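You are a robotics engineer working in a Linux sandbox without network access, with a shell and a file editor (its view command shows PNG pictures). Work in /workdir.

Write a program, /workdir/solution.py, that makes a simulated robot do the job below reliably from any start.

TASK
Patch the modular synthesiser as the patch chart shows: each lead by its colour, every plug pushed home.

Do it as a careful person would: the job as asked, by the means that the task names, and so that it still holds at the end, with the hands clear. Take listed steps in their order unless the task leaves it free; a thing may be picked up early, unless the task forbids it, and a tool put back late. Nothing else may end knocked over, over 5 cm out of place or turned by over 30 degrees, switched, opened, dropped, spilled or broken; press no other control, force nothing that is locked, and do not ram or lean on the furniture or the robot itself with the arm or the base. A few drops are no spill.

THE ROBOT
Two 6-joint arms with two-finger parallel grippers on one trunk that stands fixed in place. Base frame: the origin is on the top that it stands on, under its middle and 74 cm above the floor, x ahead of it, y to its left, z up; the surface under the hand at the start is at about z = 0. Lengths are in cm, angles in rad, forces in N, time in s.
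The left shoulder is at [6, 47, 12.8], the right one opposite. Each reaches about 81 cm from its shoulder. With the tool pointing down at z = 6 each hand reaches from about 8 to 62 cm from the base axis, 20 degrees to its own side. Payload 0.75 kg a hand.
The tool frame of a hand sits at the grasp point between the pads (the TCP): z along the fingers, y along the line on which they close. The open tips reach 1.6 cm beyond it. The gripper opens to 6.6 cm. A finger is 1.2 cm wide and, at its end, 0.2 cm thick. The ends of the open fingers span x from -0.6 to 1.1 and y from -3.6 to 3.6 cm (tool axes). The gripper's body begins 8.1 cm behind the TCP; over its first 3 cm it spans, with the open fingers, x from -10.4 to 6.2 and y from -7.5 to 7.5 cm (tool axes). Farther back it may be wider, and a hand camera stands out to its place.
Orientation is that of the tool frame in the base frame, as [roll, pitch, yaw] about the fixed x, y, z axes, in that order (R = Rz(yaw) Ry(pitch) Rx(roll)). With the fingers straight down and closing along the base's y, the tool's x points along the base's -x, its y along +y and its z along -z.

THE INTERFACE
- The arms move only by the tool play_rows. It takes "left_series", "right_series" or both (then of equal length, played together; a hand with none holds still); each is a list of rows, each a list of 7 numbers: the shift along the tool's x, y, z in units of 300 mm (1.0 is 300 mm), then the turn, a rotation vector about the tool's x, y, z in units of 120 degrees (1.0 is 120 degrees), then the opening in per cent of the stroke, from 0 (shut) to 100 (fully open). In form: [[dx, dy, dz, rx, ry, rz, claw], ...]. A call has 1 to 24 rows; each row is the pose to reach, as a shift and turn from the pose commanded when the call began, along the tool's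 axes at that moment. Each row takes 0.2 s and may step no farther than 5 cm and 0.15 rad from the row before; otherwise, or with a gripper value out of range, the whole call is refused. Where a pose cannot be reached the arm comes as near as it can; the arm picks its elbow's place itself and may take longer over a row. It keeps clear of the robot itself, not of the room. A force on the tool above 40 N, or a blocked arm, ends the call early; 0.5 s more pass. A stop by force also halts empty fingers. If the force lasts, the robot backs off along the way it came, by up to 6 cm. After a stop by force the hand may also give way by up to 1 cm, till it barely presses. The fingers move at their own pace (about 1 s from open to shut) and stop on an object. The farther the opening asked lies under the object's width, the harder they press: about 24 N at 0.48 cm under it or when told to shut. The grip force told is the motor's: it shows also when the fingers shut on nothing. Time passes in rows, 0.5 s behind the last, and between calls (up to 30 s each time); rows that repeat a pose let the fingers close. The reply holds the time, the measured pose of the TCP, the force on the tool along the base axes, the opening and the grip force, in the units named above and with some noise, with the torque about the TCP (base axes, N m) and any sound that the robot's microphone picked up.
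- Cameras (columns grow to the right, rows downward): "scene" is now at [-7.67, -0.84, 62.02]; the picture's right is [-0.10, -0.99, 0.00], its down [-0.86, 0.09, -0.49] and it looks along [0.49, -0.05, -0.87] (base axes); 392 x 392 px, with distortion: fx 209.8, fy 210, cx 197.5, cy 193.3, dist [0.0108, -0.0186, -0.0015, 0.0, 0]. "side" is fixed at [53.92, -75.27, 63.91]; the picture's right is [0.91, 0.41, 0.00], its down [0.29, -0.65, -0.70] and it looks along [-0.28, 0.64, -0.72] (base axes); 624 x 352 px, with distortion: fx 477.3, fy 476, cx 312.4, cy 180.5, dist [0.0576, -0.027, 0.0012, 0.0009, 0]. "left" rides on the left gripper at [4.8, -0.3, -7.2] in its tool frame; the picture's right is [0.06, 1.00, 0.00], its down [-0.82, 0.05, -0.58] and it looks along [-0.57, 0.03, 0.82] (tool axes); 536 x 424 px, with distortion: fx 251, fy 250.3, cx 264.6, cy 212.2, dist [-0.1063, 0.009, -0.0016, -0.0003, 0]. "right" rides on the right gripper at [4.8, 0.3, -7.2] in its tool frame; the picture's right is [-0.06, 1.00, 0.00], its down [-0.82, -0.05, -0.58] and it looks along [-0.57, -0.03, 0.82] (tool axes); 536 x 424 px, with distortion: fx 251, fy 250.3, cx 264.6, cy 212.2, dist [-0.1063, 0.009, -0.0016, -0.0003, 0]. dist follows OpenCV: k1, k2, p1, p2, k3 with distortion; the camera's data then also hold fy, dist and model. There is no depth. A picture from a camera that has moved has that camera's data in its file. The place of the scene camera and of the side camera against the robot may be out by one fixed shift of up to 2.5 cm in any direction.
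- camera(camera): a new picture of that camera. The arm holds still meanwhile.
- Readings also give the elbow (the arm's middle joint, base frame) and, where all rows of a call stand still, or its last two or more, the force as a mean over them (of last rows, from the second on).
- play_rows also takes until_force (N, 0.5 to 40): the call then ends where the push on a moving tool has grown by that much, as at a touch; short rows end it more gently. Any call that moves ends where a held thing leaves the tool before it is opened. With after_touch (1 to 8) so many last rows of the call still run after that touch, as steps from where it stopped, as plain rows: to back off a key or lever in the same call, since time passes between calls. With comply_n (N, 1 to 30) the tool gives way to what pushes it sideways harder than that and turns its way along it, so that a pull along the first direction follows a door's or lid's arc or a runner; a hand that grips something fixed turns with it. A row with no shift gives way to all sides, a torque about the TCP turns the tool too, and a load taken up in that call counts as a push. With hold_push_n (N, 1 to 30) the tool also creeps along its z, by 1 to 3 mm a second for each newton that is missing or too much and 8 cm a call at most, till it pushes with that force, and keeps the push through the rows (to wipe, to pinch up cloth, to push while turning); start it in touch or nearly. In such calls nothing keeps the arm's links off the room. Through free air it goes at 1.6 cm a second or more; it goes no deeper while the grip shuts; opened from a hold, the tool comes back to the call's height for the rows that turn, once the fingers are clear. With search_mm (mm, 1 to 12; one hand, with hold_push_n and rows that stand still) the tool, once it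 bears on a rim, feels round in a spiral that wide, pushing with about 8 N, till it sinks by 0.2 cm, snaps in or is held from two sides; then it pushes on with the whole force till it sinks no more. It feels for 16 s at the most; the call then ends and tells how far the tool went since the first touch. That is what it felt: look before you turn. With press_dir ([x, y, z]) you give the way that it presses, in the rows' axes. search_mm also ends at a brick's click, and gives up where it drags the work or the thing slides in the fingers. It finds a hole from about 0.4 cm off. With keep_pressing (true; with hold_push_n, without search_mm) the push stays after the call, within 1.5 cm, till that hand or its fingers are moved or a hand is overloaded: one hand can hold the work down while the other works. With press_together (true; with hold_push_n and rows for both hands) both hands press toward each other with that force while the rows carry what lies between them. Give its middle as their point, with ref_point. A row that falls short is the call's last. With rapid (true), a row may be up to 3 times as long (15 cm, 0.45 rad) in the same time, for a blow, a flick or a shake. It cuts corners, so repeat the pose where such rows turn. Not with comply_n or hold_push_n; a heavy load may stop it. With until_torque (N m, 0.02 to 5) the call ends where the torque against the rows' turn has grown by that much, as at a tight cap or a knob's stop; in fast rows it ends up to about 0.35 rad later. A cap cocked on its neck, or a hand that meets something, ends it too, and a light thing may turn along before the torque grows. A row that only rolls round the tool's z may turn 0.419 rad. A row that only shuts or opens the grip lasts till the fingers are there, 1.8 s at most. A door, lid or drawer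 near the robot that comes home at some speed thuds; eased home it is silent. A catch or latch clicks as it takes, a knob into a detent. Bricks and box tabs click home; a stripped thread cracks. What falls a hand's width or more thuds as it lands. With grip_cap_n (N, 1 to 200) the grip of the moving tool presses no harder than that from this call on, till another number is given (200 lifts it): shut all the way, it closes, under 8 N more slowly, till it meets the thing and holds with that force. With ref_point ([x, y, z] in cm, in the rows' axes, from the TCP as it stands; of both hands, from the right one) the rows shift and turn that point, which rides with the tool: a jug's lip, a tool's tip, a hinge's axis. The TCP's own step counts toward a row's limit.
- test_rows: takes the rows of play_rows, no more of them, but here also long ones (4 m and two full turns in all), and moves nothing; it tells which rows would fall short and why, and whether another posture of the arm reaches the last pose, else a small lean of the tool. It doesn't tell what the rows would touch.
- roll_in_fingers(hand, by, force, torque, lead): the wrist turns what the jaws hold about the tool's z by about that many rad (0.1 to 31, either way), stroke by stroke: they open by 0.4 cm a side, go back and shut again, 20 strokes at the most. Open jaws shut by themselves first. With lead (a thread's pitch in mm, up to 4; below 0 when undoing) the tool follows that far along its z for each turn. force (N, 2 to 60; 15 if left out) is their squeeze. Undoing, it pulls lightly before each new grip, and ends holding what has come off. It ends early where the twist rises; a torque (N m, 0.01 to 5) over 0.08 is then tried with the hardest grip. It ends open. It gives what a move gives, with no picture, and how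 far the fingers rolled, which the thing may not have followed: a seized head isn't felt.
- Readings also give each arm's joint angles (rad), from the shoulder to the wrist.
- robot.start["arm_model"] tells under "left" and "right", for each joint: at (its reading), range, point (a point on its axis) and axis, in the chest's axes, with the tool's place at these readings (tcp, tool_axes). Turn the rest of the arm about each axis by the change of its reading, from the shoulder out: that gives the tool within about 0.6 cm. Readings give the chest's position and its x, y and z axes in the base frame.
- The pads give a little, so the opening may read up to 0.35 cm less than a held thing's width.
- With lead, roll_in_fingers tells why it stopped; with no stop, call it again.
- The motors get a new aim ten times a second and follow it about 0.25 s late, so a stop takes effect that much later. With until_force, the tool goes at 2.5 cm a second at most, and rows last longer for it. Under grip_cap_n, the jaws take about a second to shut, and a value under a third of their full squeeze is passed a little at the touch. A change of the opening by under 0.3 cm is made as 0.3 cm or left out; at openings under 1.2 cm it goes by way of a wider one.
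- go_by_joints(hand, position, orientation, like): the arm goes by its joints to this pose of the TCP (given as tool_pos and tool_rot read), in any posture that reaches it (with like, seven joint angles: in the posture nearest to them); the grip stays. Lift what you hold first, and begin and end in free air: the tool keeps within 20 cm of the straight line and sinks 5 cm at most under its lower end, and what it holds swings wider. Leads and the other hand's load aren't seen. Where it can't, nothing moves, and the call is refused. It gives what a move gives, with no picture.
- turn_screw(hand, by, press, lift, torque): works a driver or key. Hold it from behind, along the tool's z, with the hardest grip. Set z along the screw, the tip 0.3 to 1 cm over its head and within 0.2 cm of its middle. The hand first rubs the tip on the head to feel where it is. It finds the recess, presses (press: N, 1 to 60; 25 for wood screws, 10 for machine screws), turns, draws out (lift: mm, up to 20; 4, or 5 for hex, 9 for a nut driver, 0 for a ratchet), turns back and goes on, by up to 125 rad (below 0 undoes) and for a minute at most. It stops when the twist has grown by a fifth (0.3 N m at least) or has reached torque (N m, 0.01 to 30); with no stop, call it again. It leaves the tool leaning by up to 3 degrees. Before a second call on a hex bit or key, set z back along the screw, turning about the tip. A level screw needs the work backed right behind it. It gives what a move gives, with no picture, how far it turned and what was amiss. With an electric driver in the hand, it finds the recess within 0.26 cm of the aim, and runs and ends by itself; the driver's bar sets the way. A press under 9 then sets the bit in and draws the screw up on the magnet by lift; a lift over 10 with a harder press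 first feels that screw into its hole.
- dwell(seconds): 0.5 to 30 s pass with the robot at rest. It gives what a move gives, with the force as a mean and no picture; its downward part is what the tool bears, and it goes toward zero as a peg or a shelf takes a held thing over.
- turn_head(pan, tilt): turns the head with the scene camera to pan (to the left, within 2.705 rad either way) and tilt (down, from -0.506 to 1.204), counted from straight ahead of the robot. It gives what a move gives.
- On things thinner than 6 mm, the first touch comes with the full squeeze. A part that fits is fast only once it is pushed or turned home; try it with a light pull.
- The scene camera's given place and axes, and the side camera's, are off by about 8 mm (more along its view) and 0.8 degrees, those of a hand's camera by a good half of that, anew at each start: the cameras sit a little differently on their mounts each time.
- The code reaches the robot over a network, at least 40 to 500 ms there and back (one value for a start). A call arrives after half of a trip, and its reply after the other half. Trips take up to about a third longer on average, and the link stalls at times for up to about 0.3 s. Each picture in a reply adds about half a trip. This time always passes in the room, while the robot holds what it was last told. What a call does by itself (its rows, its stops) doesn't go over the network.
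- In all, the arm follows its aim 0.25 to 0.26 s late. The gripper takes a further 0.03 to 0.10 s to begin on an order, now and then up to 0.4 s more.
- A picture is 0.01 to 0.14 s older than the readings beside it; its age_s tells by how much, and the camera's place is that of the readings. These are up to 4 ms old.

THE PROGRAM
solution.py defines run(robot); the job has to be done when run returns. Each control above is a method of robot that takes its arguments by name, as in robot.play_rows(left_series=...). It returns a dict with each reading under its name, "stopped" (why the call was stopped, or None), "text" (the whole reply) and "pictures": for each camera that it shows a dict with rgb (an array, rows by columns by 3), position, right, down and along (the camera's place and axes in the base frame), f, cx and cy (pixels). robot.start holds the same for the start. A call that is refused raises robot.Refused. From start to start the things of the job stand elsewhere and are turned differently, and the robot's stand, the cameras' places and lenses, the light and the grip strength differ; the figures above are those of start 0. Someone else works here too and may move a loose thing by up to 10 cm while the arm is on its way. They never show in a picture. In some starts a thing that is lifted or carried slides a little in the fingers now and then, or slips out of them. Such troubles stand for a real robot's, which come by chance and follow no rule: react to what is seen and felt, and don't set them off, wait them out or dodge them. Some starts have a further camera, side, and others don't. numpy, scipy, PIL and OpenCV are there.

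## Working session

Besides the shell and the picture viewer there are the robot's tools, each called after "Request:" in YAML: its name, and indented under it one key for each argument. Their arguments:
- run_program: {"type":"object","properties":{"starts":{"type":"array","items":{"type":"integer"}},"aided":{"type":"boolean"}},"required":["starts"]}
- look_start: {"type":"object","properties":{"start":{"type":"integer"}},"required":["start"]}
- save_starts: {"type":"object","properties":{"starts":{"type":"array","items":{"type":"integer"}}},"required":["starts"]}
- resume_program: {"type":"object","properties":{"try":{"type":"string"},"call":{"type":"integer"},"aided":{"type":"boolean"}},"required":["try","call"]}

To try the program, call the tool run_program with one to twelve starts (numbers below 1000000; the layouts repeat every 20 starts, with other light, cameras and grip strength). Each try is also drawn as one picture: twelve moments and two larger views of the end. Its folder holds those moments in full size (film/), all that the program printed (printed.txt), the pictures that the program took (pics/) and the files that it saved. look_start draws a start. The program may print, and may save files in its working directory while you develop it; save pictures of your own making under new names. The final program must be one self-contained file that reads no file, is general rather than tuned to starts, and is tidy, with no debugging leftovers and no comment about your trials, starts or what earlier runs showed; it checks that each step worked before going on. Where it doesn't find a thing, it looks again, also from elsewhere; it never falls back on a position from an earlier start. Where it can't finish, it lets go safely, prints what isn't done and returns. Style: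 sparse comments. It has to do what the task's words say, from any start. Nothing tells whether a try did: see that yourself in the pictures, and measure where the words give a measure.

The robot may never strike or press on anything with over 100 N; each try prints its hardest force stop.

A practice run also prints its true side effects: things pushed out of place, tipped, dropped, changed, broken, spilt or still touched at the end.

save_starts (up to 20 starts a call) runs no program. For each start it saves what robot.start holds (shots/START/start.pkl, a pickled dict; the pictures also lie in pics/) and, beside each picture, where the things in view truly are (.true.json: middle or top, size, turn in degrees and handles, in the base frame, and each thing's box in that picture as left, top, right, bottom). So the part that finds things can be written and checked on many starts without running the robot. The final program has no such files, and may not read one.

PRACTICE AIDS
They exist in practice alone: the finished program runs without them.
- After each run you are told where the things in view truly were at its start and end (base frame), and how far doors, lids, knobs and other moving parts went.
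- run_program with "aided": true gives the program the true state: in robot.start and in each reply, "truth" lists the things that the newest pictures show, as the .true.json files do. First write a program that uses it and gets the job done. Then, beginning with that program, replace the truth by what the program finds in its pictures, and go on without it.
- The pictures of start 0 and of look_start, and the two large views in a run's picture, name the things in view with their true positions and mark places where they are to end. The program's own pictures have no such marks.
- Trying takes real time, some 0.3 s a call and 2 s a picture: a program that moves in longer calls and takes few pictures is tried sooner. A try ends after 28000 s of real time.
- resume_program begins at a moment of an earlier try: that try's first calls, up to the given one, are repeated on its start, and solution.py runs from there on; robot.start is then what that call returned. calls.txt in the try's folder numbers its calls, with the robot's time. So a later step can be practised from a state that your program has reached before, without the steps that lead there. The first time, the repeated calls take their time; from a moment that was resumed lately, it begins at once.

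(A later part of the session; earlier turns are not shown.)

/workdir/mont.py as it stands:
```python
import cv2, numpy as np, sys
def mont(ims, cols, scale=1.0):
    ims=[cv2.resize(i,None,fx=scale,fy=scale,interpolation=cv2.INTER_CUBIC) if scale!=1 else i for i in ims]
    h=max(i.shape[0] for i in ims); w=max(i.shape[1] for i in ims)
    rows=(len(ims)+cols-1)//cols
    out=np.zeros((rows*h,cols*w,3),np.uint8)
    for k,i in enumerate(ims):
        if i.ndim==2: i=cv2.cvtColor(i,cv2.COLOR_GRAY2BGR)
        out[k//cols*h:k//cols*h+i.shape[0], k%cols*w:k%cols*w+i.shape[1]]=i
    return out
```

Request:
run_program:
  starts: [0]
  aided: true

```text
start 0: the program ran to its end; ended at 33 s after 42 calls; force stops 1, the hardest at 58 N; side effects: synth red lead b is still touched; picture: runs/002_start0/film.png
truly, at the start (base frame, cm): red synth lead middle [29.1, 23.5, 0.2]; red plug middle [21.3, 22.4, 0.5], turned 112.0 degrees; red plug middle [22.6, 19.0, 0.5], turned 112.0 degrees; yellow synth lead middle [21.3, -23.7, 0.2]; yellow plug middle [13.4, -23.0, 0.5], turned 98.0 degrees; yellow plug middle [13.9, -26.6, 0.5], turned 98.0 degrees; blue synth lead middle [48.4, 27.7, 0.2]; blue plug middle [41.3, 31.3, 0.5], turned 77.0 degrees; blue plug middle [40.5, 27.8, 0.5], turned 76.0 degrees; green synth lead middle [47.9, -41.6, 0.2]; green plug middle [42.3, -36.0, 0.5], turned 58.0 degrees; green plug middle [40.4, -39.1, 0.5], turned 58.0 degrees; purple synth lead middle [49.4, 23.9, 0.4]; purple plug middle [41.4, 23.4, 0.5], turned 105.0 degrees; purple plug middle [42.5, 20.3, 0.5], turned 104.0 degrees; modular synthesiser middle [30.2, -3.7, 3.1], turned -77.0 degrees
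truly, at the end (base frame, cm): red synth lead middle [29.0, 23.5, 0.2]; red plug middle [21.3, 22.4, 0.5], turned 112.0 degrees; red plug middle [21.8, 21.1, 0.5], turned 93.0 degrees; yellow synth lead middle [21.3, -23.7, 0.2]; yellow plug middle [13.4, -23.0, 0.5], turned 98.0 degrees; yellow plug middle [13.9, -26.6, 0.5], turned 98.0 degrees; blue synth lead middle [48.4, 27.7, 0.2]; blue plug middle [41.3, 31.3, 0.5], turned 77.0 degrees; blue plug middle [40.5, 27.8, 0.5], turned 76.0 degrees; green synth lead middle [47.9, -41.6, 0.2]; green plug middle [42.3, -36.0, 0.5], turned 58.0 degrees; green plug middle [40.4, -39.1, 0.5], turned 58.0 degrees; purple synth lead middle [49.4, 23.9, 0.4]; purple plug middle [41.4, 23.4, 0.5], turned 105.0 degrees; purple plug middle [42.5, 20.3, 0.5], turned 104.0 degrees; red block middle [29.3, -47.8, 2.5], turned -87.0 degrees
left cmd [27.3  0.  14. ] err [0.2  0.03 0.14] [ 0.3 -0.2  0. ] F [0.5, -0.8, 1.7] None [] 0.63
left cmd [27.2  0.  14. ] err [ 0.27 -0.02  0.14] [ 0.2 -0.2  0. ] F [1.7, -4.0, 3.8] None [] 0.61
left cmd [27.1  0.  14. ] err [ 0.21  0.01 -0.01] [ 0.5 -0.1 -0. ] F [2.5, -5.4, 1.9] None [] 1.34
left cmd [27.  0. 14.] err [ 0.24 -0.02 -0.02] [ 0.5 -0.1 -0. ] F [2.1, -3.3, 2.6] None [] 0.68
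left cmd [27.   0.1 14. ] err [ 0.19 -0.13 -0.16] [ 0.5 -0.1 -0. ] F [3.4, -7.2, 3.9] None [] 0.72
left cmd [27.   0.2 14. ] err [ 0.16 -0.1  -0.37] [0.8 0.  0. ] F [3.6, -9.0, 1.7] None [] 0.67
left cmd [27.   0.3 14. ] err [ 0.11 -0.1  -0.67] [ 1.1  0.2 -0. ] F [4.7, -11.4, 1.7] None [] 0.69
left cmd [27.   0.4 14. ] err [ 0.04 -0.06 -1.03] [ 1.4  0.3 -0. ] F [6.1, -13.2, 1.1] None [] 0.62
left cmd [27.   0.5 14. ] err [-0.01 -0.06 -1.06] [ 1.4  0.3 -0. ] F [7.7, -14.1, 2.0] None [] 0.65
left cmd [27.   0.6 14. ] err [-0.01 -0.15 -1.05] [ 1.4  0.3 -0. ] F [4.5, -9.2, -0.2] None [] 1.25
left cmd [27.   0.5 14. ] err [-0.01 -0.05 -1.03] [ 1.4  0.3 -0. ] F [4.2, -8.4, -0.2] None [] 0.74
left cmd [27.   0.4 14. ] err [-0.01  0.06 -1.01] [ 1.4  0.3 -0. ] F [0.9, -1.0, -3.4] None [] 0.75
left cmd [27.   0.3 14. ] err [ 0.03  0.06 -0.7 ] [ 1.1  0.2 -0. ] F [-2.1, 4.0, -3.8] None [] 0.73
left cmd [27.   0.2 14. ] err [ 0.08  0.05 -0.46] [ 0.8 -0.  -0. ] F [-2.9, 6.9, -3.6] None [] 0.77
left cmd [27.   0.1 14. ] err [ 0.06  0.13 -0.45] [ 0.8 -0.  -0. ] F [-1.4, 4.3, -2.0] None [] 0.71
left cmd [27.  0. 14.] err [-0.01  0.13 -0.28] [ 0.6 -0.1  0. ] F [-3.5, 8.1, -3.4] None [] 0.73
left cmd [27.  0. 18.] err [0.13 0.02 0.27] [-0.1 -0.7  0.3] F [-6.5, 10.3, -4.2] None [] 1.82
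cam left 1.0294239521026611
cam side 0.855947732925415
left cmd [30. -4. 24.] err [-2.67  2.97 -6.83] [-0.4 -9.7  1.2] F [0.3, -4.1, -6.8] None [] 1.02
cam left 1.182751178741455
cam side 1.231672763824463
right cmd [ 25. -28.  16.] err [0.15 0.07 0.34] [ 0.2 -1.  -0.1] F [1.9, 0.9, 2.6] None [] 2.49
cam right 1.9262583255767822
cam side 0.8489265441894531
left cmd [25.  5. 20.] err [-2.04  3.57 -7.11] [ 0.9 -9.5 -0. ] F [3.7, -9.1, 0.0] None [] 2.05
cam right 1.165661334991455
cam left 1.0821542739868164
left cmd [22. 21.  4.] err [ 0.36 -1.46 -2.04] [ -4.4 -12.   -1.1] F [-0.2, -1.9, 6.7] stopped in row 6 (left hand): the force on the tool passed its limit at 58 N (the readings are from after the stop); the commanded pose is now the measured one [] 2.35
cam left 1.1716864109039307
cam scene 0.8692970275878906
```

```bash
cd /workdir; ls -R | grep -v 000_ | grep -v start.pkl | head -150 | tr '\n' ' '
```

```text
.: mont.py pics runs shots solution.py start0 v  ./pics:  ./runs: 002_start0  ./runs/002_start0: calls.txt film film.png log.pkl pics printed.txt solution.py  ./runs/002_start0/film: 00_0s.png 01_6s.png 02_6s.png 03_11s.png 04_16s.png 05_16s.png 06_22s.png 07_22s.png 08_28s.png 09_33s.png 10_33s.png 11_33s.png  ./runs/002_start0/pics: 003_left.json 003_left.png 033_left.json 033_left.png 034_side.json 034_side.png 036_left.json 036_left.png 037_side.json 037_side.png 040_right.json 040_right.png 041_side.json 041_side.png 043_right.json 043_right.png 044_left.json 044_left.png 046_left.json 046_left.png 047_scene.json 047_scene.png  ./shots: 0 1 10 11 12 13 14 15 16 17 18 19 2 3 4 5 6 7 8 9  ./shots/0: pics  ./shots/0/pics:  ./shots/1: pics  ./shots/1/pics:  ./shots/10: pics  ./shots/10/pics:  ./shots/11: pics  ./shots/11/pics:  ./shots/12: pics  ./shots/12/pics: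  ./shots/13: pics  ./shots/13/pics:  ./shots/14: pics  ./shots/14/pics:  ./shots/15: pics  ./shots/15/pics:  ./shots/16: pics  ./shots/16/pics:  ./shots/17: pics  ./shots/17/pics:  ./shots/18: pics  ./shots/18/pics:  ./shots/19: pics  ./shots/19/pics:  ./shots/2: pics  ./shots/2/pics:  ./shots/3: pics 
```

```bash
cd /workdir; head -70 runs/002_start0/printed.txt | cut -c1-400; head -8 runs/002_start0/calls.txt; python3 -c "
import pickle
L=pickle.load(open('runs/002_start0/log.pkl','rb'))
for o in L[26:]:
    print([l for l in o['text'].split('\n') if not l.startswith(('left_','right_','chest','head'))], o['left_joint angles'])
"; python3 -c "
from mont import *
import glob
fs=['003_left','033_left','036_left','040_right','043_right','046_left']
cv2.imwrite('v/a.png',mont([cv2.imread(f'runs/002_start0/pics/{f}.png') for f in fs],3,1.2))"
```

```text
['Refused', 'start']
right cmd [ 25. -30.  25.] err [0.14 0.12 0.16] [ 0.   0.1 -0.1] F [2.8, 3.9, 3.9] None [] 1.31
t: 1.6
left_tool_pos: [32.39, 14.0, 22.95]
left_tool_rot: [3.131, -0.007, 3.136]
left_force: [3.8, -4.9, 3.1]
left_moment: [0.14, 0.13, -0.02]
left_width: 6.6
left_finger_force: 0.0
left_joint angles: [0.897, 0.229, 0.0, 1.267, 0.0, 1.66, 0.89]
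left_elbow: [13.91, 37.19, 40.72]
right_tool_pos: [25.14, -29.88, 25.16]
right_tool_rot: [3.141, -0.002, 3.14]
right_force: [2.8, 3.9, 3.9]
right_moment: [-0.11, 0.18, -0.02]
right_width: 6.6
right_finger_force: 0.0
right_joint angles: [0.73, -0.335, 0.0, 1.838, 0.002, 1.641, 0.73]
right_elbow: [2.78, -49.82, 43.09]
right joints allow a turn about the tool's z of: [2.269, -3.665]
chest position: [-0.01, 0.02, 12.79]
chest axes: [[1.0, 0.0, 0.0], [0.0, 1.0, 0.0], [0.0, 0.0, 1.0]]
head pan, tilt: [-0.101, 1.054]
left cmd [27.  0. 14.] err [0.18 0.61 0.27] [ 0.5  0.1 -0.2] F [-4.6, 9.6, -2.1] None [] 1.22
cam left 1.1847288608551025
taken dict_keys(['stopped', 'text', 'taken', 'truth', 'pictures'])
left cmd [27.1  0.  14. ] err [0.23 0.4  0.27] [ 0.3 -0.2 -0.1] F [-4.6, 11.3, -2.4] None [] 0.66
left cmd [27.2  0.  14. ] err [0.16 0.35 0.18] [ 0.3 -0.1 -0.1] F [-4.4, 11.1, -2.8] None [] 0.68
left cmd [27.3  0.  14. ] err [0.1  0.28 0.21] [ 0.3 -0.2 -0.1] F [-5.6, 10.9, -3.2] None [] 0.7
left cmd [27.4  0.  14. ] err [-0.    0.28  0.17] [ 0.3 -0.2 -0.1] F [-4.8, 9.5, -2.1] None [] 1.2
left cmd [27.5  0.  14. ] err [-0.03  0.1   0.18] [ 0.3 -0.2 -0.1] F [-5.2, 11.1, -3.6] None [] 0.67
left cmd [27.6  0.  14. ] err [-0.12  0.1   0.18] [ 0.3 -0.2 -0.1] F [-4.7, 8.6, -1.6] None [] 0.66
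left cmd [27.5  0.  14. ] err [-0.    0.06  0.17] [ 0.3 -0.2 -0.1] F [-3.5, 7.7, -1.9] None [] 0.61
left cmd [27.4  0.  14. ] err [0.1  0.05 0.15] [ 0.3 -0.2 -0.1] F [0.7, -1.0, 2.0] None [] 0.61
left cmd [27.3  0.  14. ] err [0.2  0.03 0.14] [ 0.3 -0.2  0. ] F [0.5, -0.8, 1.7] None [] 0.63
left cmd [27.2  0.  14. ] err [ 0.27 -0.02  0.14] [ 0.2 -0.2  0. ] F [1.7, -4.0, 3.8] None [] 0.61
left cmd [27.1  0.  14. ] err [ 0.21  0.01 -0.01] [ 0.5 -0.1 -0. ] F [2.5, -5.4, 1.9] None [] 1.34
left cmd [27.  0. 14.] err [ 0.24 -0.02 -0.02] [ 0.5 -0.1 -0. ] F [2.1, -3.3, 2.6] None [] 0.68
left cmd [27.   0.1 14. ] err [ 0.19 -0.13 -0.16] [ 0.5 -0.1 -0. ] F [3.4, -7.2, 3.9] None [] 0.72
left cmd [27.   0.2 14. ] err [ 0.16 -0.1  -0.37] [0.8 0.  0. ] F [3.6, -9.0, 1.7] None [] 0.67
left cmd [27.   0.3 14. ] err [ 0.11 -0.1  -0.67] [ 1.1  0.2 -0. ] F [4.7, -11.4, 1.7] None [] 0.69
left cmd [27.   0.4 14. ] err [ 0.04 -0.06 -1.03] [ 1.4  0.3 -0. ] F [6.1, -13.2, 1.1] None [] 0.62
left cmd [27.   0.5 14. ] err [-0.01 -0.06 -1.06] [ 1.4  0.3 -0. ] F [7.7, -14.1, 2.0] None [] 0.65
left cmd [27.   0.6 14. ] err [-0.01 -0.15 -1.05] [ 1.4  0.3 -0. ] F [4.5, -9.2, -0.2] None [] 1.25
left cmd [27.   0.5 14. ] err [-0.01 -0.05 -1.03] [ 1.4  0.3 -0. ] F [4.2, -8.4, -0.2] None [] 0.74
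left cmd [27.   0.4 14. ] err [-0.01  0.06 -1.01] [ 1.4  0.3 -0. ] F [0.9, -1.0, -3.4] None [] 0.75
left cmd [27.   0.3 14. ] err [ 0.03  0.06 -0.7 ] [ 1.1  0.2 -0. ] F [-2.1, 4.0, -3.8] None [] 0.73
left cmd [27.   0.2 14. ] err [ 0.08  0.05 -0.46] [ 0.8 -0.  -0. ] F [-2.9, 6.9, -3.6] None [] 0.77
left cmd [27.   0.1 14. ] err [ 0.06  0.13 -0.45] [ 0.8 -0.  -0. ] F [-1.4, 4.3, -2.0] None [] 0.71
left cmd [27.  0. 14.] err [-0.01  0.13 -0.28] [ 0.6 -0.1  0. ] F [-3.5, 8.1, -3.4] None [] 0.73
left cmd [27.  0. 18.] err [0.13 0.02 0.27] [-0.1 -0.7  0.3] F [-6.5, 10.3, -4.2] None [] 1.82
cam left 1.0294239521026611
cam side 0.855947732925415
left cmd [30. -4. 24.] err [-2.67  2.97 -6.83] [-0.4 -9.7  1.2] F [0.3, -4.1, -6.8] None [] 1.02
cam left 1.182751178741455
cam side 1.231672763824463
right cmd [ 25. -28.  16.] err [0.15 0.07 0.34] [ 0.2 -1.  -0.1] F [1.9, 0.9, 2.6] None [] 2.49
cam right 1.9262583255767822
cam side 0.8489265441894531
left cmd [25.  5. 20.] err [-2.04  3.57 -7.11] [ 0.9 -9.5 -0. ] F [3.7, -9.1, 0.0] None [] 2.05
cam right 1.165661334991455
cam left 1.0821542739868164
left cmd [22. 21.  4.] err [ 0.36 -1.46 -2.04] [ -4.4 -12.   -1.1] F [-0.2, -1.9, 6.7] stopped in row 6 (left hand): the force on the tool passed its limit at 58 N (the readings are from after the stop); the commanded pose is now the measured one [] 2.35
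cam left 1.1716864109039307
cam scene 0.8692970275878906
1 1.6 s play_rows
2 3.2 s play_rows
3 3.2 s camera
4 4.0 s play_rows
5 4.8 s play_rows
6 5.6 s play_rows
7 6.4 s play_rows
8 7.1 s play_rows
['t: 22.1', "left joints allow a turn about the tool's z of: [4.189, -1.92]"] [1.152, 0.586, 0.0, 1.011, -0.005, 1.555, 1.15]
['t: 23.4', "left joints allow a turn about the tool's z of: [4.189, -1.745]"] [1.012, 0.855, 0.0, 0.428, 0.408, 2.054, 1.173]Traceback (most recent call last):
  File "<string>", line 5, in <module>
    print([l for l in o['text'].split('\n') if not l.startswith(('left_','right_','chest','head'))], o['left_joint angles'])
                                                                                                     ~^^^^^^^^^^^^^^^^^^^^^
KeyError: 'left_joint angles'
```

View /workdir/v/a.png

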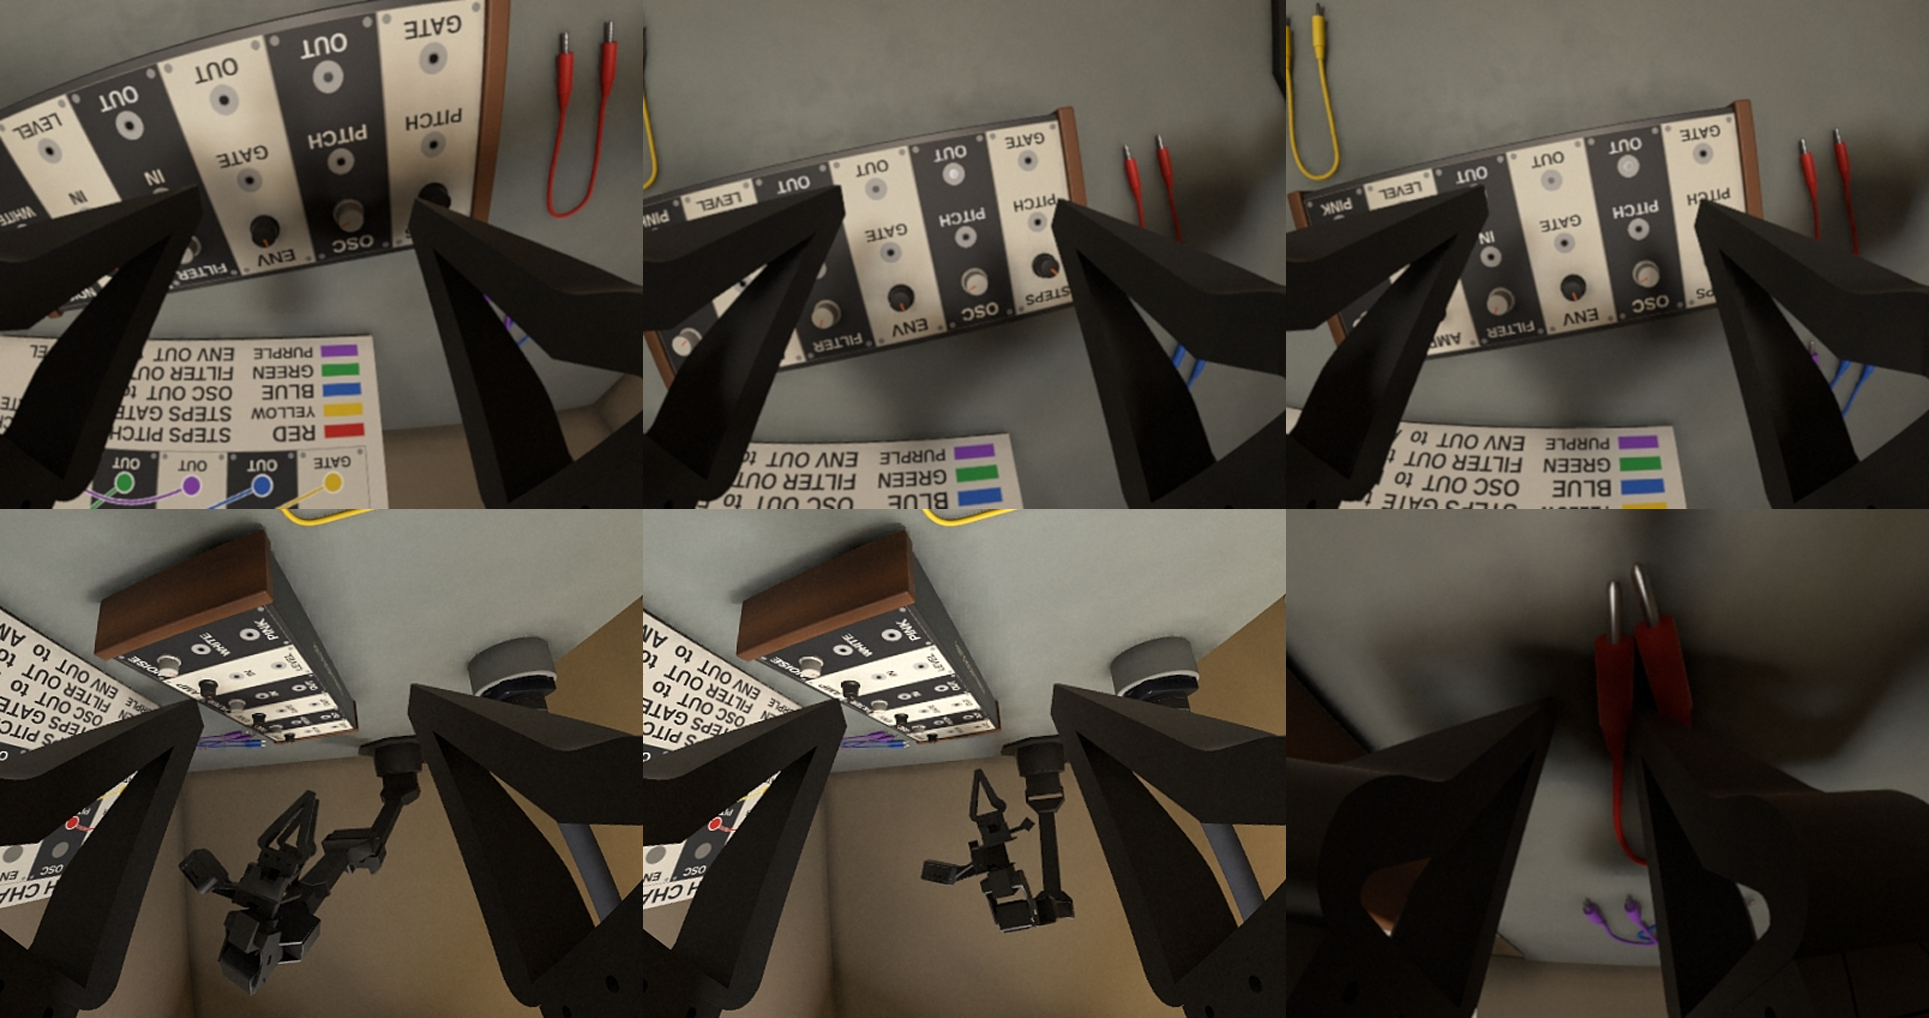

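View /workdir/runs/002_start0/film.png

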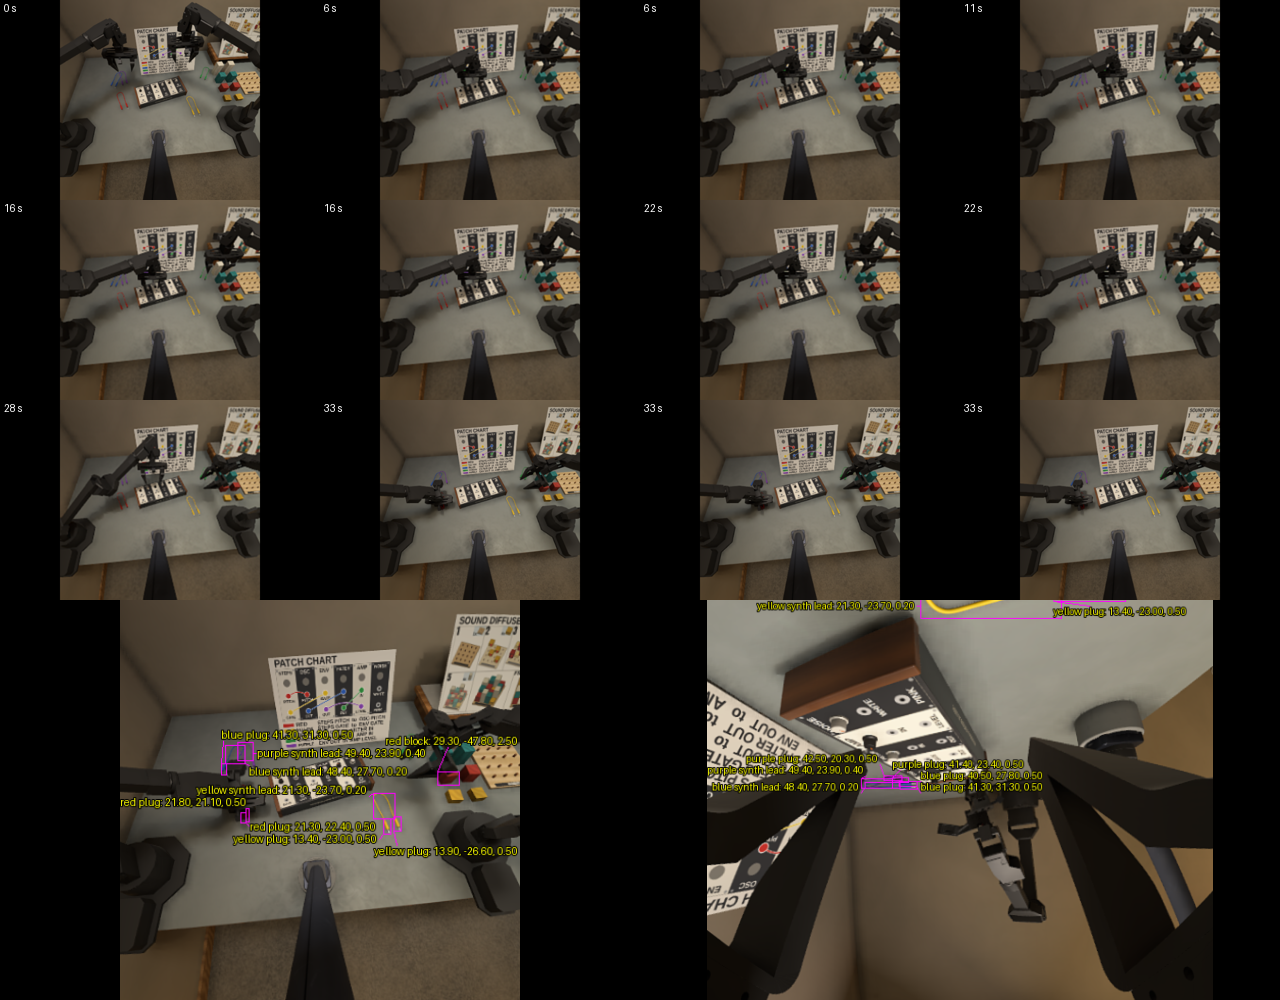

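```bash
cd /workdir; python3 -c "
import pickle
L=pickle.load(open('runs/002_start0/log.pkl','rb'))
for o in L[26:]:
    print([l for l in o['text'].split('\n') if not l.startswith(('left_','right_','chest','head'))], o.get('left_joint angles'), [k for k in o if not k.startswith(('left_','right_','chest','head'))])
"; cat runs/002_start0/calls.txt | tail -18; python3 -c "
from mont import *
r='runs/002_start0/pics/'
a=cv2.imread(r+'043_right.png')[200:370,220:390]; b=cv2.imread(r+'040_right.png')[220:420,130:330]; c=cv2.imread(r+'046_left.png')[30:230,190:390]; d=cv2.imread(r+'003_left.png')[0:200,170:370]
e=cv2.imread(r+'040_right.png')[20:200,60:260]; f=cv2.imread(r+'041_side.png')[0:200,200:400]
ims=[cv2.resize(i,(640,640),interpolation=cv2.INTER_CUBIC) for i in (a,b,c,d,e,f)]
ims=[(255*(i/255.)**0.6).astype('uint8') for i in ims]
cv2.imwrite('v/a.png',mont(ims,3))"
```

```text
['t: 22.1', "left joints allow a turn about the tool's z of: [4.189, -1.92]"] [1.152, 0.586, 0.0, 1.011, -0.005, 1.555, 1.15] ['stopped', 'text', 't', "left joints allow a turn about the tool's z of", 'truth', 'pictures']
['t: 23.4', "left joints allow a turn about the tool's z of: [4.189, -1.745]"] [1.012, 0.855, 0.0, 0.428, 0.408, 2.054, 1.173] ['stopped', 'text', 't', "left joints allow a turn about the tool's z of", 'truth', 'pictures']
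['taken'] None ['stopped', 'text', 'taken', 'truth', 'pictures']
['taken'] None ['stopped', 'text', 'taken', 'truth', 'pictures']
['t: 24.8', 'left hand out of reach, approached as far as the arm can: row 1 (row 1: joint 5 at its end (1 is at the shoulder); short by 3.8 cm and 0.087 rad)', "left joints allow a turn about the tool's z of: [4.189, -1.745]"] [1.011, 0.99, 0.0, 0.208, 0.454, 2.128, 1.236] ['stopped', 'text', 't', 'left hand out of reach, approached as far as the arm can', "left joints allow a turn about the tool's z of", 'truth', 'pictures']
['taken'] None ['stopped', 'text', 'taken', 'truth', 'pictures']
['taken'] None ['stopped', 'text', 'taken', 'truth', 'pictures']
['t: 28.2', "right joints allow a turn about the tool's z of: [4.712, -1.222]"] [1.011, 0.988, 0.0, 0.213, 0.45, 2.136, 1.232] ['stopped', 'text', 't', "right joints allow a turn about the tool's z of", 'truth', 'pictures']
['taken'] None ['stopped', 'text', 'taken', 'truth', 'pictures']
['taken'] None ['stopped', 'text', 'taken', 'truth', 'pictures']
['t: 31.0', "left joints allow a turn about the tool's z of: [4.189, -1.745]"] [1.23, 0.216, 0.0, 1.634, -0.169, 1.255, 1.279] ['stopped', 'text', 't', "left joints allow a turn about the tool's z of", 'truth', 'pictures']
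['taken'] None ['stopped', 'text', 'taken', 'truth', 'pictures']
['taken'] None ['stopped', 'text', 'taken', 'truth', 'pictures']
['t: 33.1', "left joints allow a turn about the tool's z of: [4.363, -1.745]", 'stops so far: 1, the hardest at 58 N', 'stopped in row 6 (left hand): the force on the tool passed its limit at 58 N (the readings are from after the stop); the commanded pose is now the measured one'] [1.131, 0.044, 0.0, 2.306, -0.257, 0.646, 1.304] ['stopped', 'text', 't', "left joints allow a turn about the tool's z of", 'stops so far', 'stopped in row 6 (left hand)', 'truth', 'pictures']
['taken'] None ['stopped', 'text', 'taken', 'truth', 'pictures']
['taken'] None ['stopped', 'text', 'taken', 'truth', 'pictures']
25 20.5 s play_rows
26 21.3 s play_rows
27 22.1 s play_rows
28 23.4 s play_rows
29 23.5 s camera
30 23.6 s camera
31 24.8 s play_rows
32 24.9 s camera
33 25.0 s camera
34 28.2 s play_rows
35 28.3 s camera
36 28.4 s camera
37 31.0 s play_rows
38 31.1 s camera
39 31.2 s camera
40 33.1 s play_rows
41 33.2 s camera
42 33.3 s camera
```

View /workdir/v/a.png

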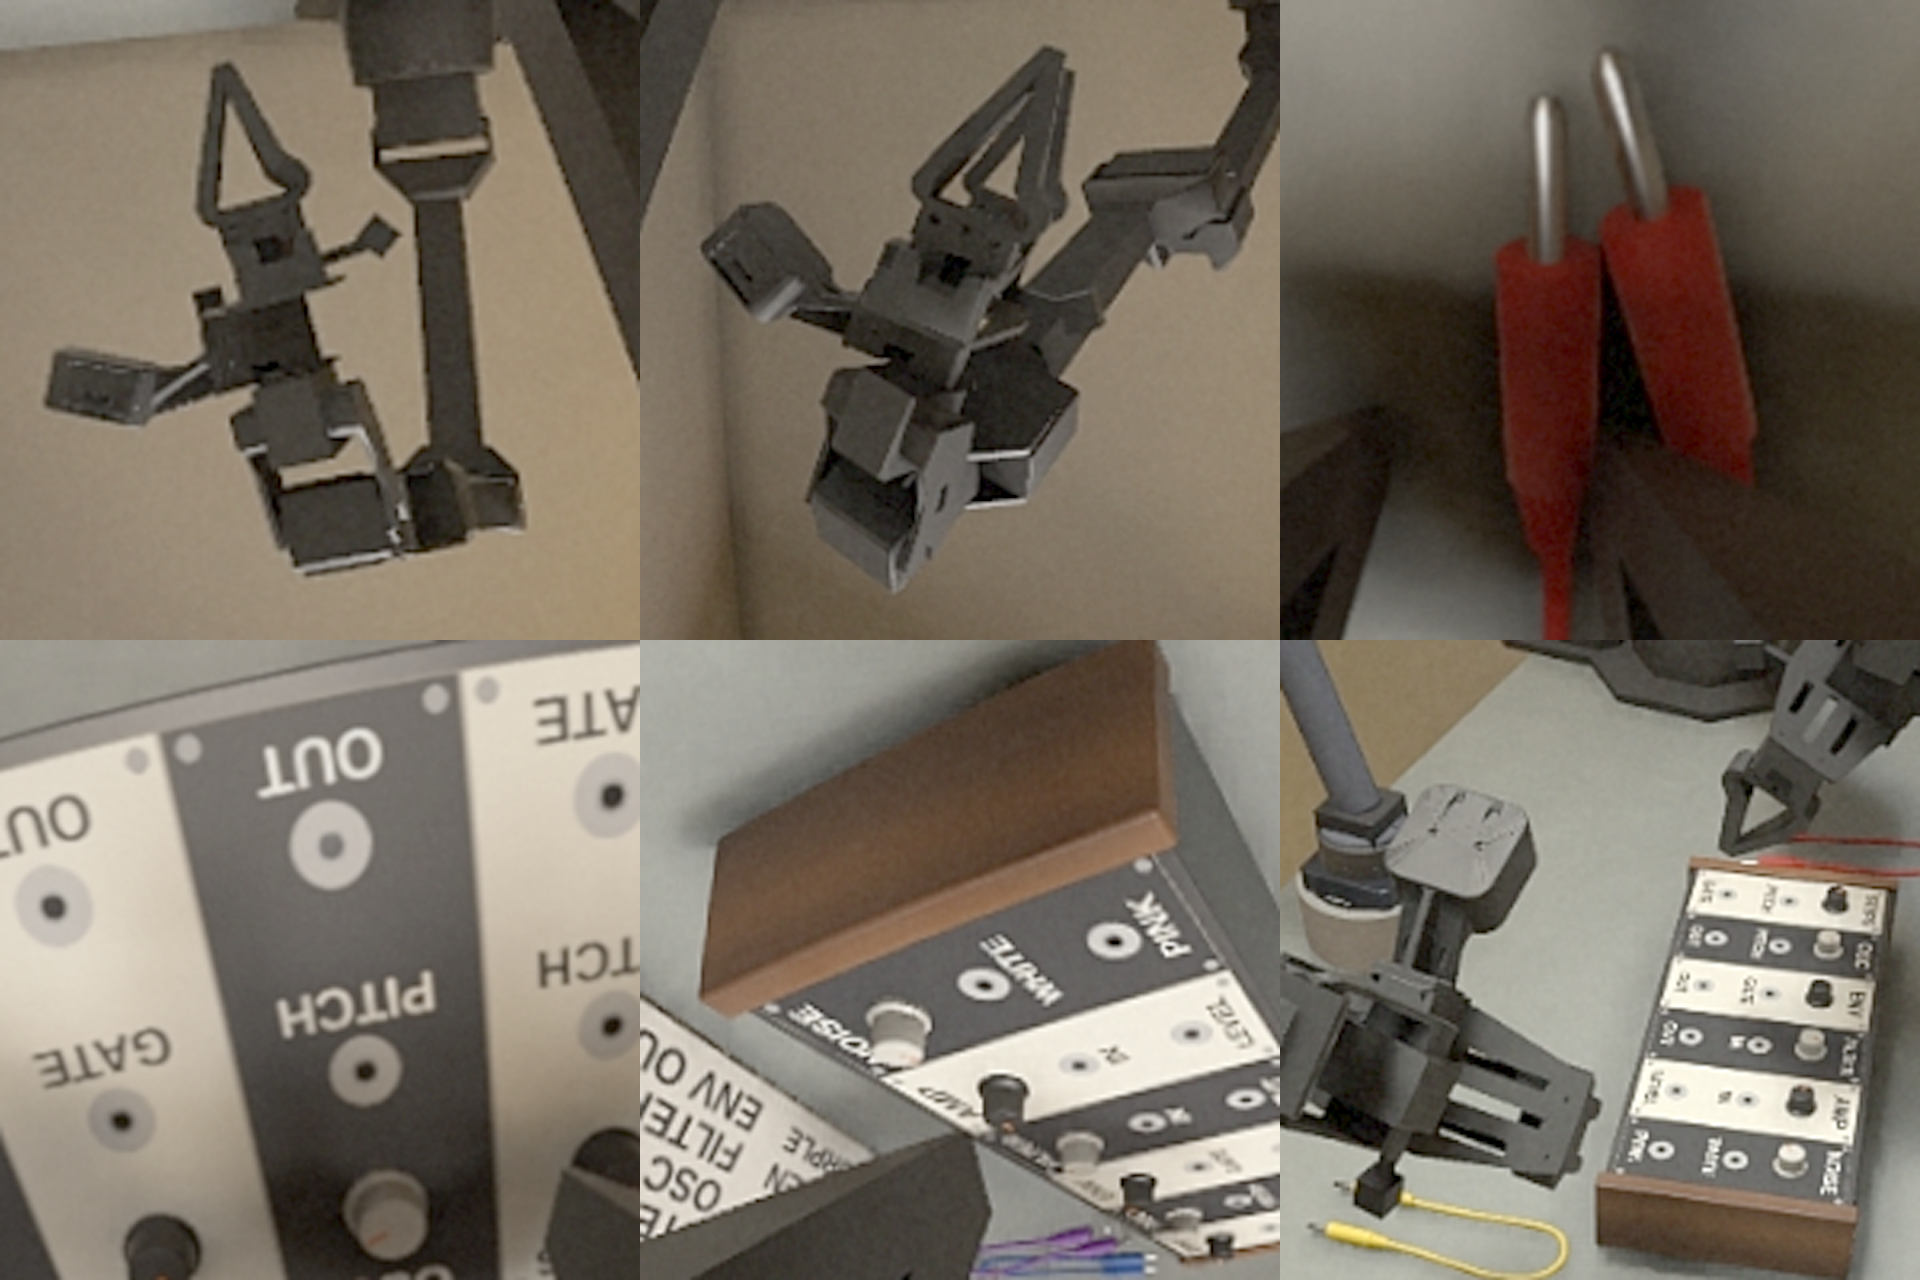

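```bash
cd /workdir; cat > dev.py <<'E'
import cv2, numpy as np, json, pickle, glob
from scipy.spatial.transform import Rotation as Rot
from mont import mont
def loadpic(path):
    j=json.load(open(path.replace('.png','.json')))
    j={k:(np.array(v,float) if isinstance(v,list) else v) for k,v in j.items()}
    j['rgb']=cv2.imread(path)[:,:,::-1].copy()
    return j
def K(p): return np.array([[p['f'],0,p['cx']],[0,p.get('fy',p['f']),p['cy']],[0,0,1.]])
def camR(p): return Rot.from_matrix(np.c_[p['right'],p['down'],p['along']]).as_matrix()
def proj(p,X,R=None,t=None):
    R=camR(p) if R is None else R; t=p['position'] if t is None else t
    Xc=(np.asarray(X,float).reshape(-1,3)-t)@R
    x=Xc[:,0]/Xc[:,2]; y=Xc[:,1]/Xc[:,2]; r2=x*x+y*y; k1,k2,p1,p2,k3=p['dist']
    f=1+k1*r2+k2*r2*r2+k3*r2**3
    return np.c_[(x*f+2*p1*x*y+p2*(r2+2*x*x))*p['f']+p['cx'],(y*f+p1*(r2+2*y*y)+2*p2*x*y)*p['fy']+p['cy']]
def truth(s):
    th={}
    for f in sorted(glob.glob(f'shots/{s}/pics/*.true.json')):
        for t in json.load(open(f))['things']: th[(t['name'],tuple(t['centre']))]=t
    return list(th.values())
def ortho(p,c,yaw,z,R=None,t=None,s=30,w=18,h=8.5):
    a=np.radians(yaw); u=np.array([np.cos(a),np.sin(a),0]); v=np.array([-np.sin(a),np.cos(a),0])
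    U,V=np.meshgrid(np.arange(-w*s,w*s+1)/s,-np.arange(-h*s,h*s+1)/s)
    X=np.array([c[0],c[1],z])+U[...,None]*u+V[...,None]*v
    m=proj(p,X,R,t).reshape(U.shape+(2,)).astype('f4')
    return cv2.remap(p['rgb'],m[...,0],m[...,1],cv2.INTER_CUBIC)
E
python3 -c "
from dev import *
ims=[ortho(loadpic('runs/002_start0/pics/'+f+'.png'),[30.2,-3.7],-77,4.6,s=25)[:,:,::-1] for f in ('003_left','033_left','036_left','040_right','047_scene','041_side')]
cv2.imwrite('v/a.png',mont(ims,2))"
```

```text
(no output)
```

View /workdir/v/a.png

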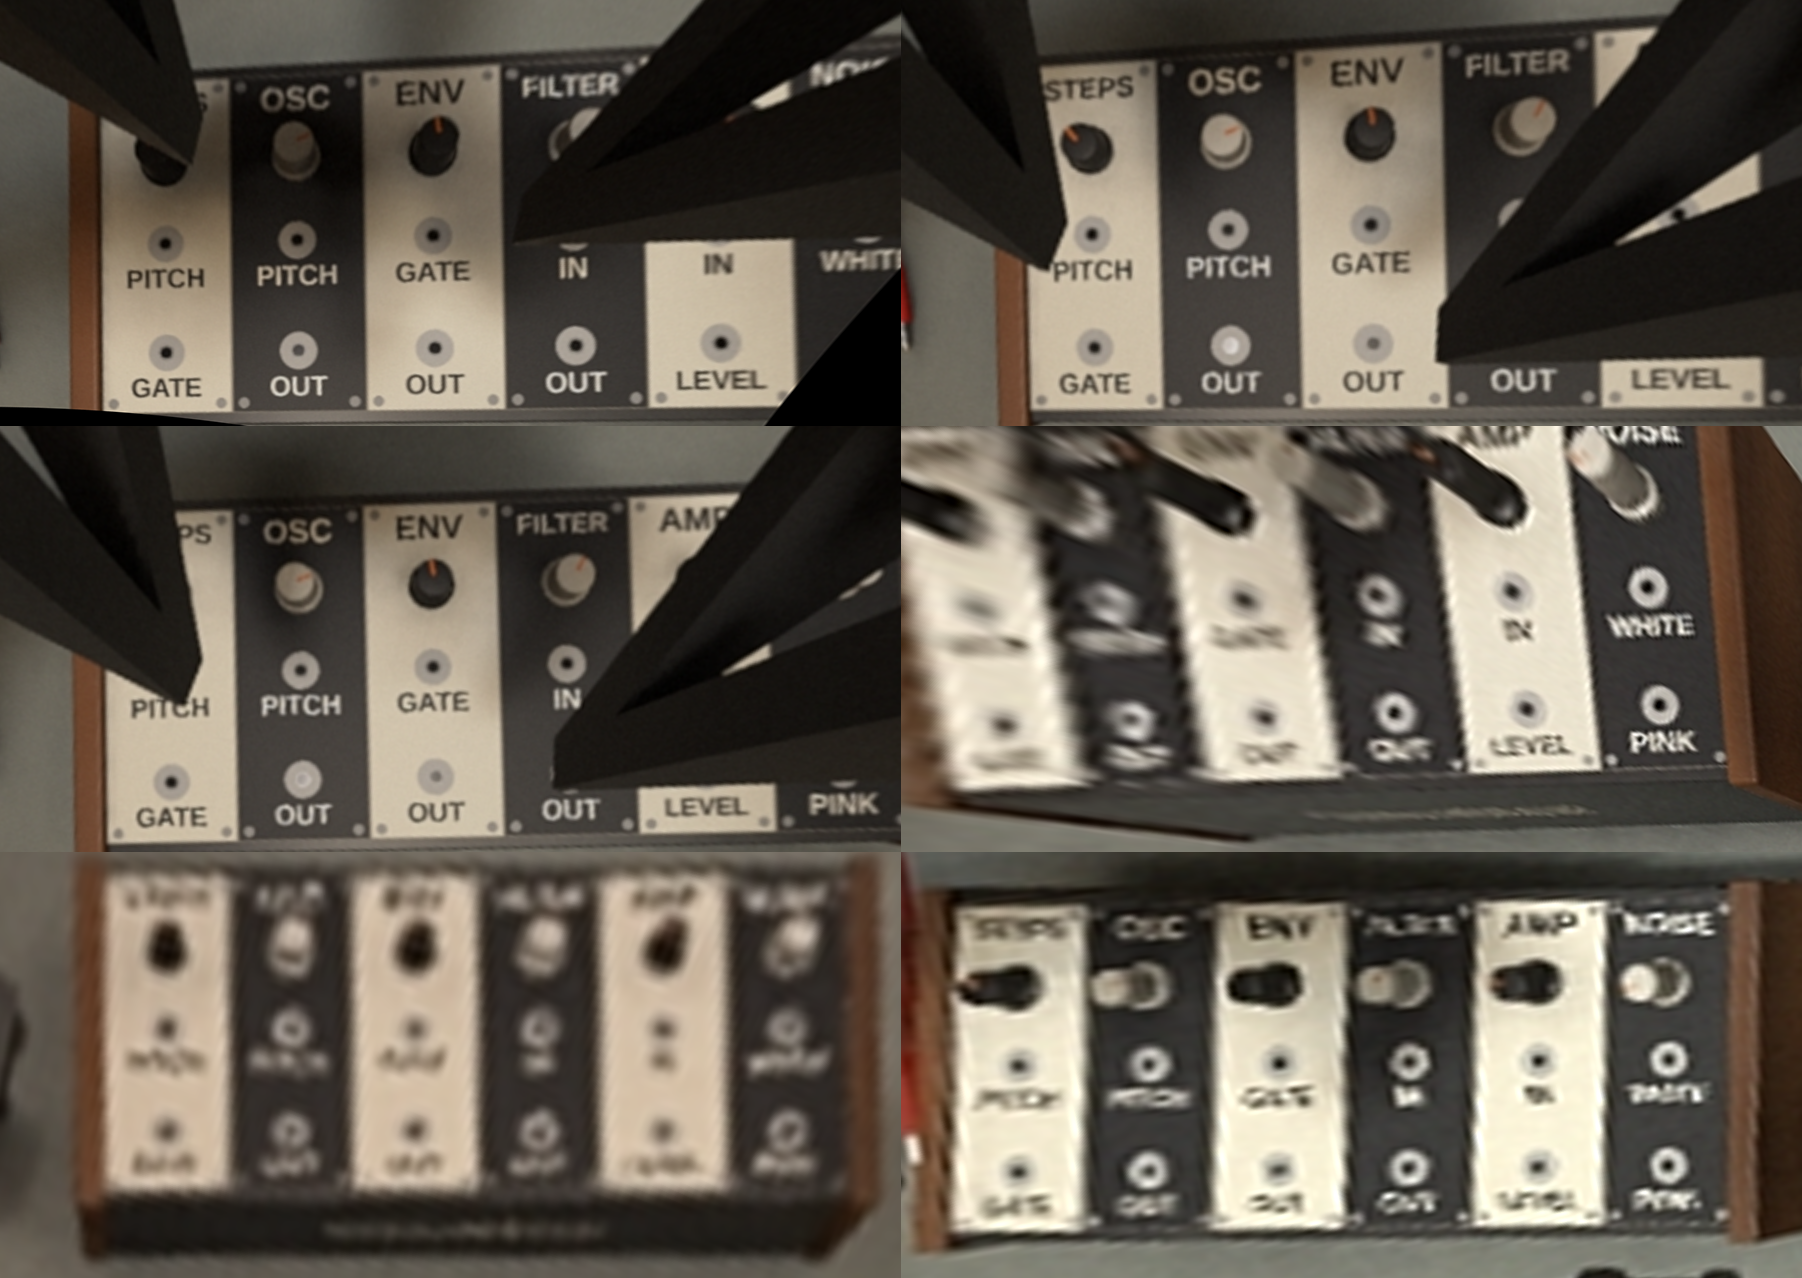

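```bash
cd /workdir; cat > fitpanel.py <<'E'
from dev import *
from scipy.optimize import least_squares
# rough picks in the montage (25 px/cm)
picks={'003_left':((0,0),{('u',0):(165,243),('u',1):(297,239),('u',2):(432,235),('l',0):(166,352),('l',1):(298,350),('l',2):(435,348),('l',3):(576,345),('l',4):(720,343),
   ('tl',1):(244,81),('tr',1):(350,78),('tl',2):(374,80),('tr',2):(487,75),('tl',3):(511,74),('bl',0):(114,403),('br',0):(221,402),('bl',1):(244,402),('br',1):(355,401),('bl',2):(378,400),('br',2):(493,399),('bl',3):(518,399),('br',3):(636,398),('bl',4):(662,398)}),
 '036_left':((0,426),{('u',1):(300,670),('u',2):(433,666),('u',3):(566,663),('l',0):(171,782),('l',1):(302,779),('l',2):(435,776),('tl',1):(245,520),('tr',1):(351,517),('tl',2):(374,516),('tr',2):(483,512),('tl',3):(506,512),('tr',3):(619,508),('bl',0):(118,833),('br',0):(226,831),('bl',1):(250,831),('br',1):(358,829),('bl',2):(381,828),('br',2):(493,826),('bl',3):(515,826),('br',3):(628,824),('bl',4):(651,823),('br',4):(765,821)}),
 '040_right':((901,426),{('u',5):(1646,586),('u',4):(1512,591),('u',3):(1377,596),('l',5):(1659,705),('l',4):(1526,709),('l',3):(1394,712),('l',2):(1264,717),('br',5):(1719,757),('bl',5):(1613,759)})}
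a=np.radians(-77); U=np.array([np.cos(a),np.sin(a),0]); V=np.array([-np.sin(a),np.cos(a),0]); C=np.array([30.2,-3.7,4.6])
obs=[];P=[]
for k,(f,(off,d)) in enumerate(picks.items()):
    p=loadpic('runs/002_start0/pics/'+f+'.png'); P.append(p)
    g=ortho(p,C,-77,4.6,s=25).astype('f4').mean(2)
    for key,(x,y) in d.items():
        x-=off[0]; y-=off[1]; r=8 if len(key[0])==2 else 22
        for it in range(5):
            w=cv2.getRectSubPix(g,(2*r+1,2*r+1),(float(x),float(y)))
            yy,xx=np.mgrid[-r:r+1,-r:r+1]; rr=np.hypot(xx,yy)
            bg=np.median(w[(rr>r-1.5)&(rr<=r)]); m=np.abs(w-bg)*(rr<=r); m=np.clip(m-0.3*np.percentile(m[rr<r],85),0,0.5*np.percentile(m[rr<r],85))
            x+=(m*xx).sum()/m.sum(); y+=(m*yy).sum()/m.sum()
        X=C+U*(x/25-18)+V*(8.5-y/25)
        obs.append((k,key,proj(p,X)[0]))
def model(key,q):
    u=(key[1]-2.5)*5.08
    return {'u':(u,q[0]),'l':(u,q[1]),'tl':(u-q[2],q[3]),'tr':(u+q[2],q[3]),'bl':(u-q[2],-q[3]),'br':(u+q[2],-q[3])}[key[0]]
def pose(x,k): 
    return Rot.from_rotvec(x[4+6*k:7+6*k]).as_matrix()@camR(P[k]), P[k]['position']+x[7+6*k:10+6*k]
def res(x):
    out=[]
    for k,key,px in obs:
        u,v=model(key,x); R,t=pose(x,k)
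        out+=list(proj(P[k],C+U*u+V*v,R,t)[0]-px)
    return np.array(out)
s=least_squares(res,np.r_[0,-4,2.1,6,np.zeros(18)],loss='soft_l1',f_scale=.3)
print(s.x[:4],np.std(s.fun))
ims=[]
for k in range(3):
    print(np.degrees(s.x[4+6*k:7+6*k]),s.x[7+6*k:10+6*k])
    R,t=pose(s.x,k); im=ortho(P[k],C,-77,4.6,R,t,s=50,w=17.5,h=8)[:,:,::-1].copy(); ims.append(im)
for im in ims:
  for u in range(-17,18): cv2.line(im,(875+u*50,0),(875+u*50,8 if u%5 else 16),(0,255,0),1)
  for v in range(-8,9): cv2.line(im,(0,400+v*50),(10,400+v*50),(0,255,0),1)
cv2.imwrite('v/a.png',mont(ims[:2],1))
E
python3 fitpanel.py
```

```text
[ 0.11652987 -4.08828097  2.09919753  6.03437831] 0.5570502437148134
[ 2.89560788  0.02895753 -0.78280844] [ 1.07425063  1.07351595 -0.99224587]
[ 1.46480351 -0.77164172 -1.31606117] [ 0.67704426  1.5337151  -0.89452743]
[-0.43907815  3.32602608 -1.48388613] [-0.75831141  0.61415104 -0.25237957]
```

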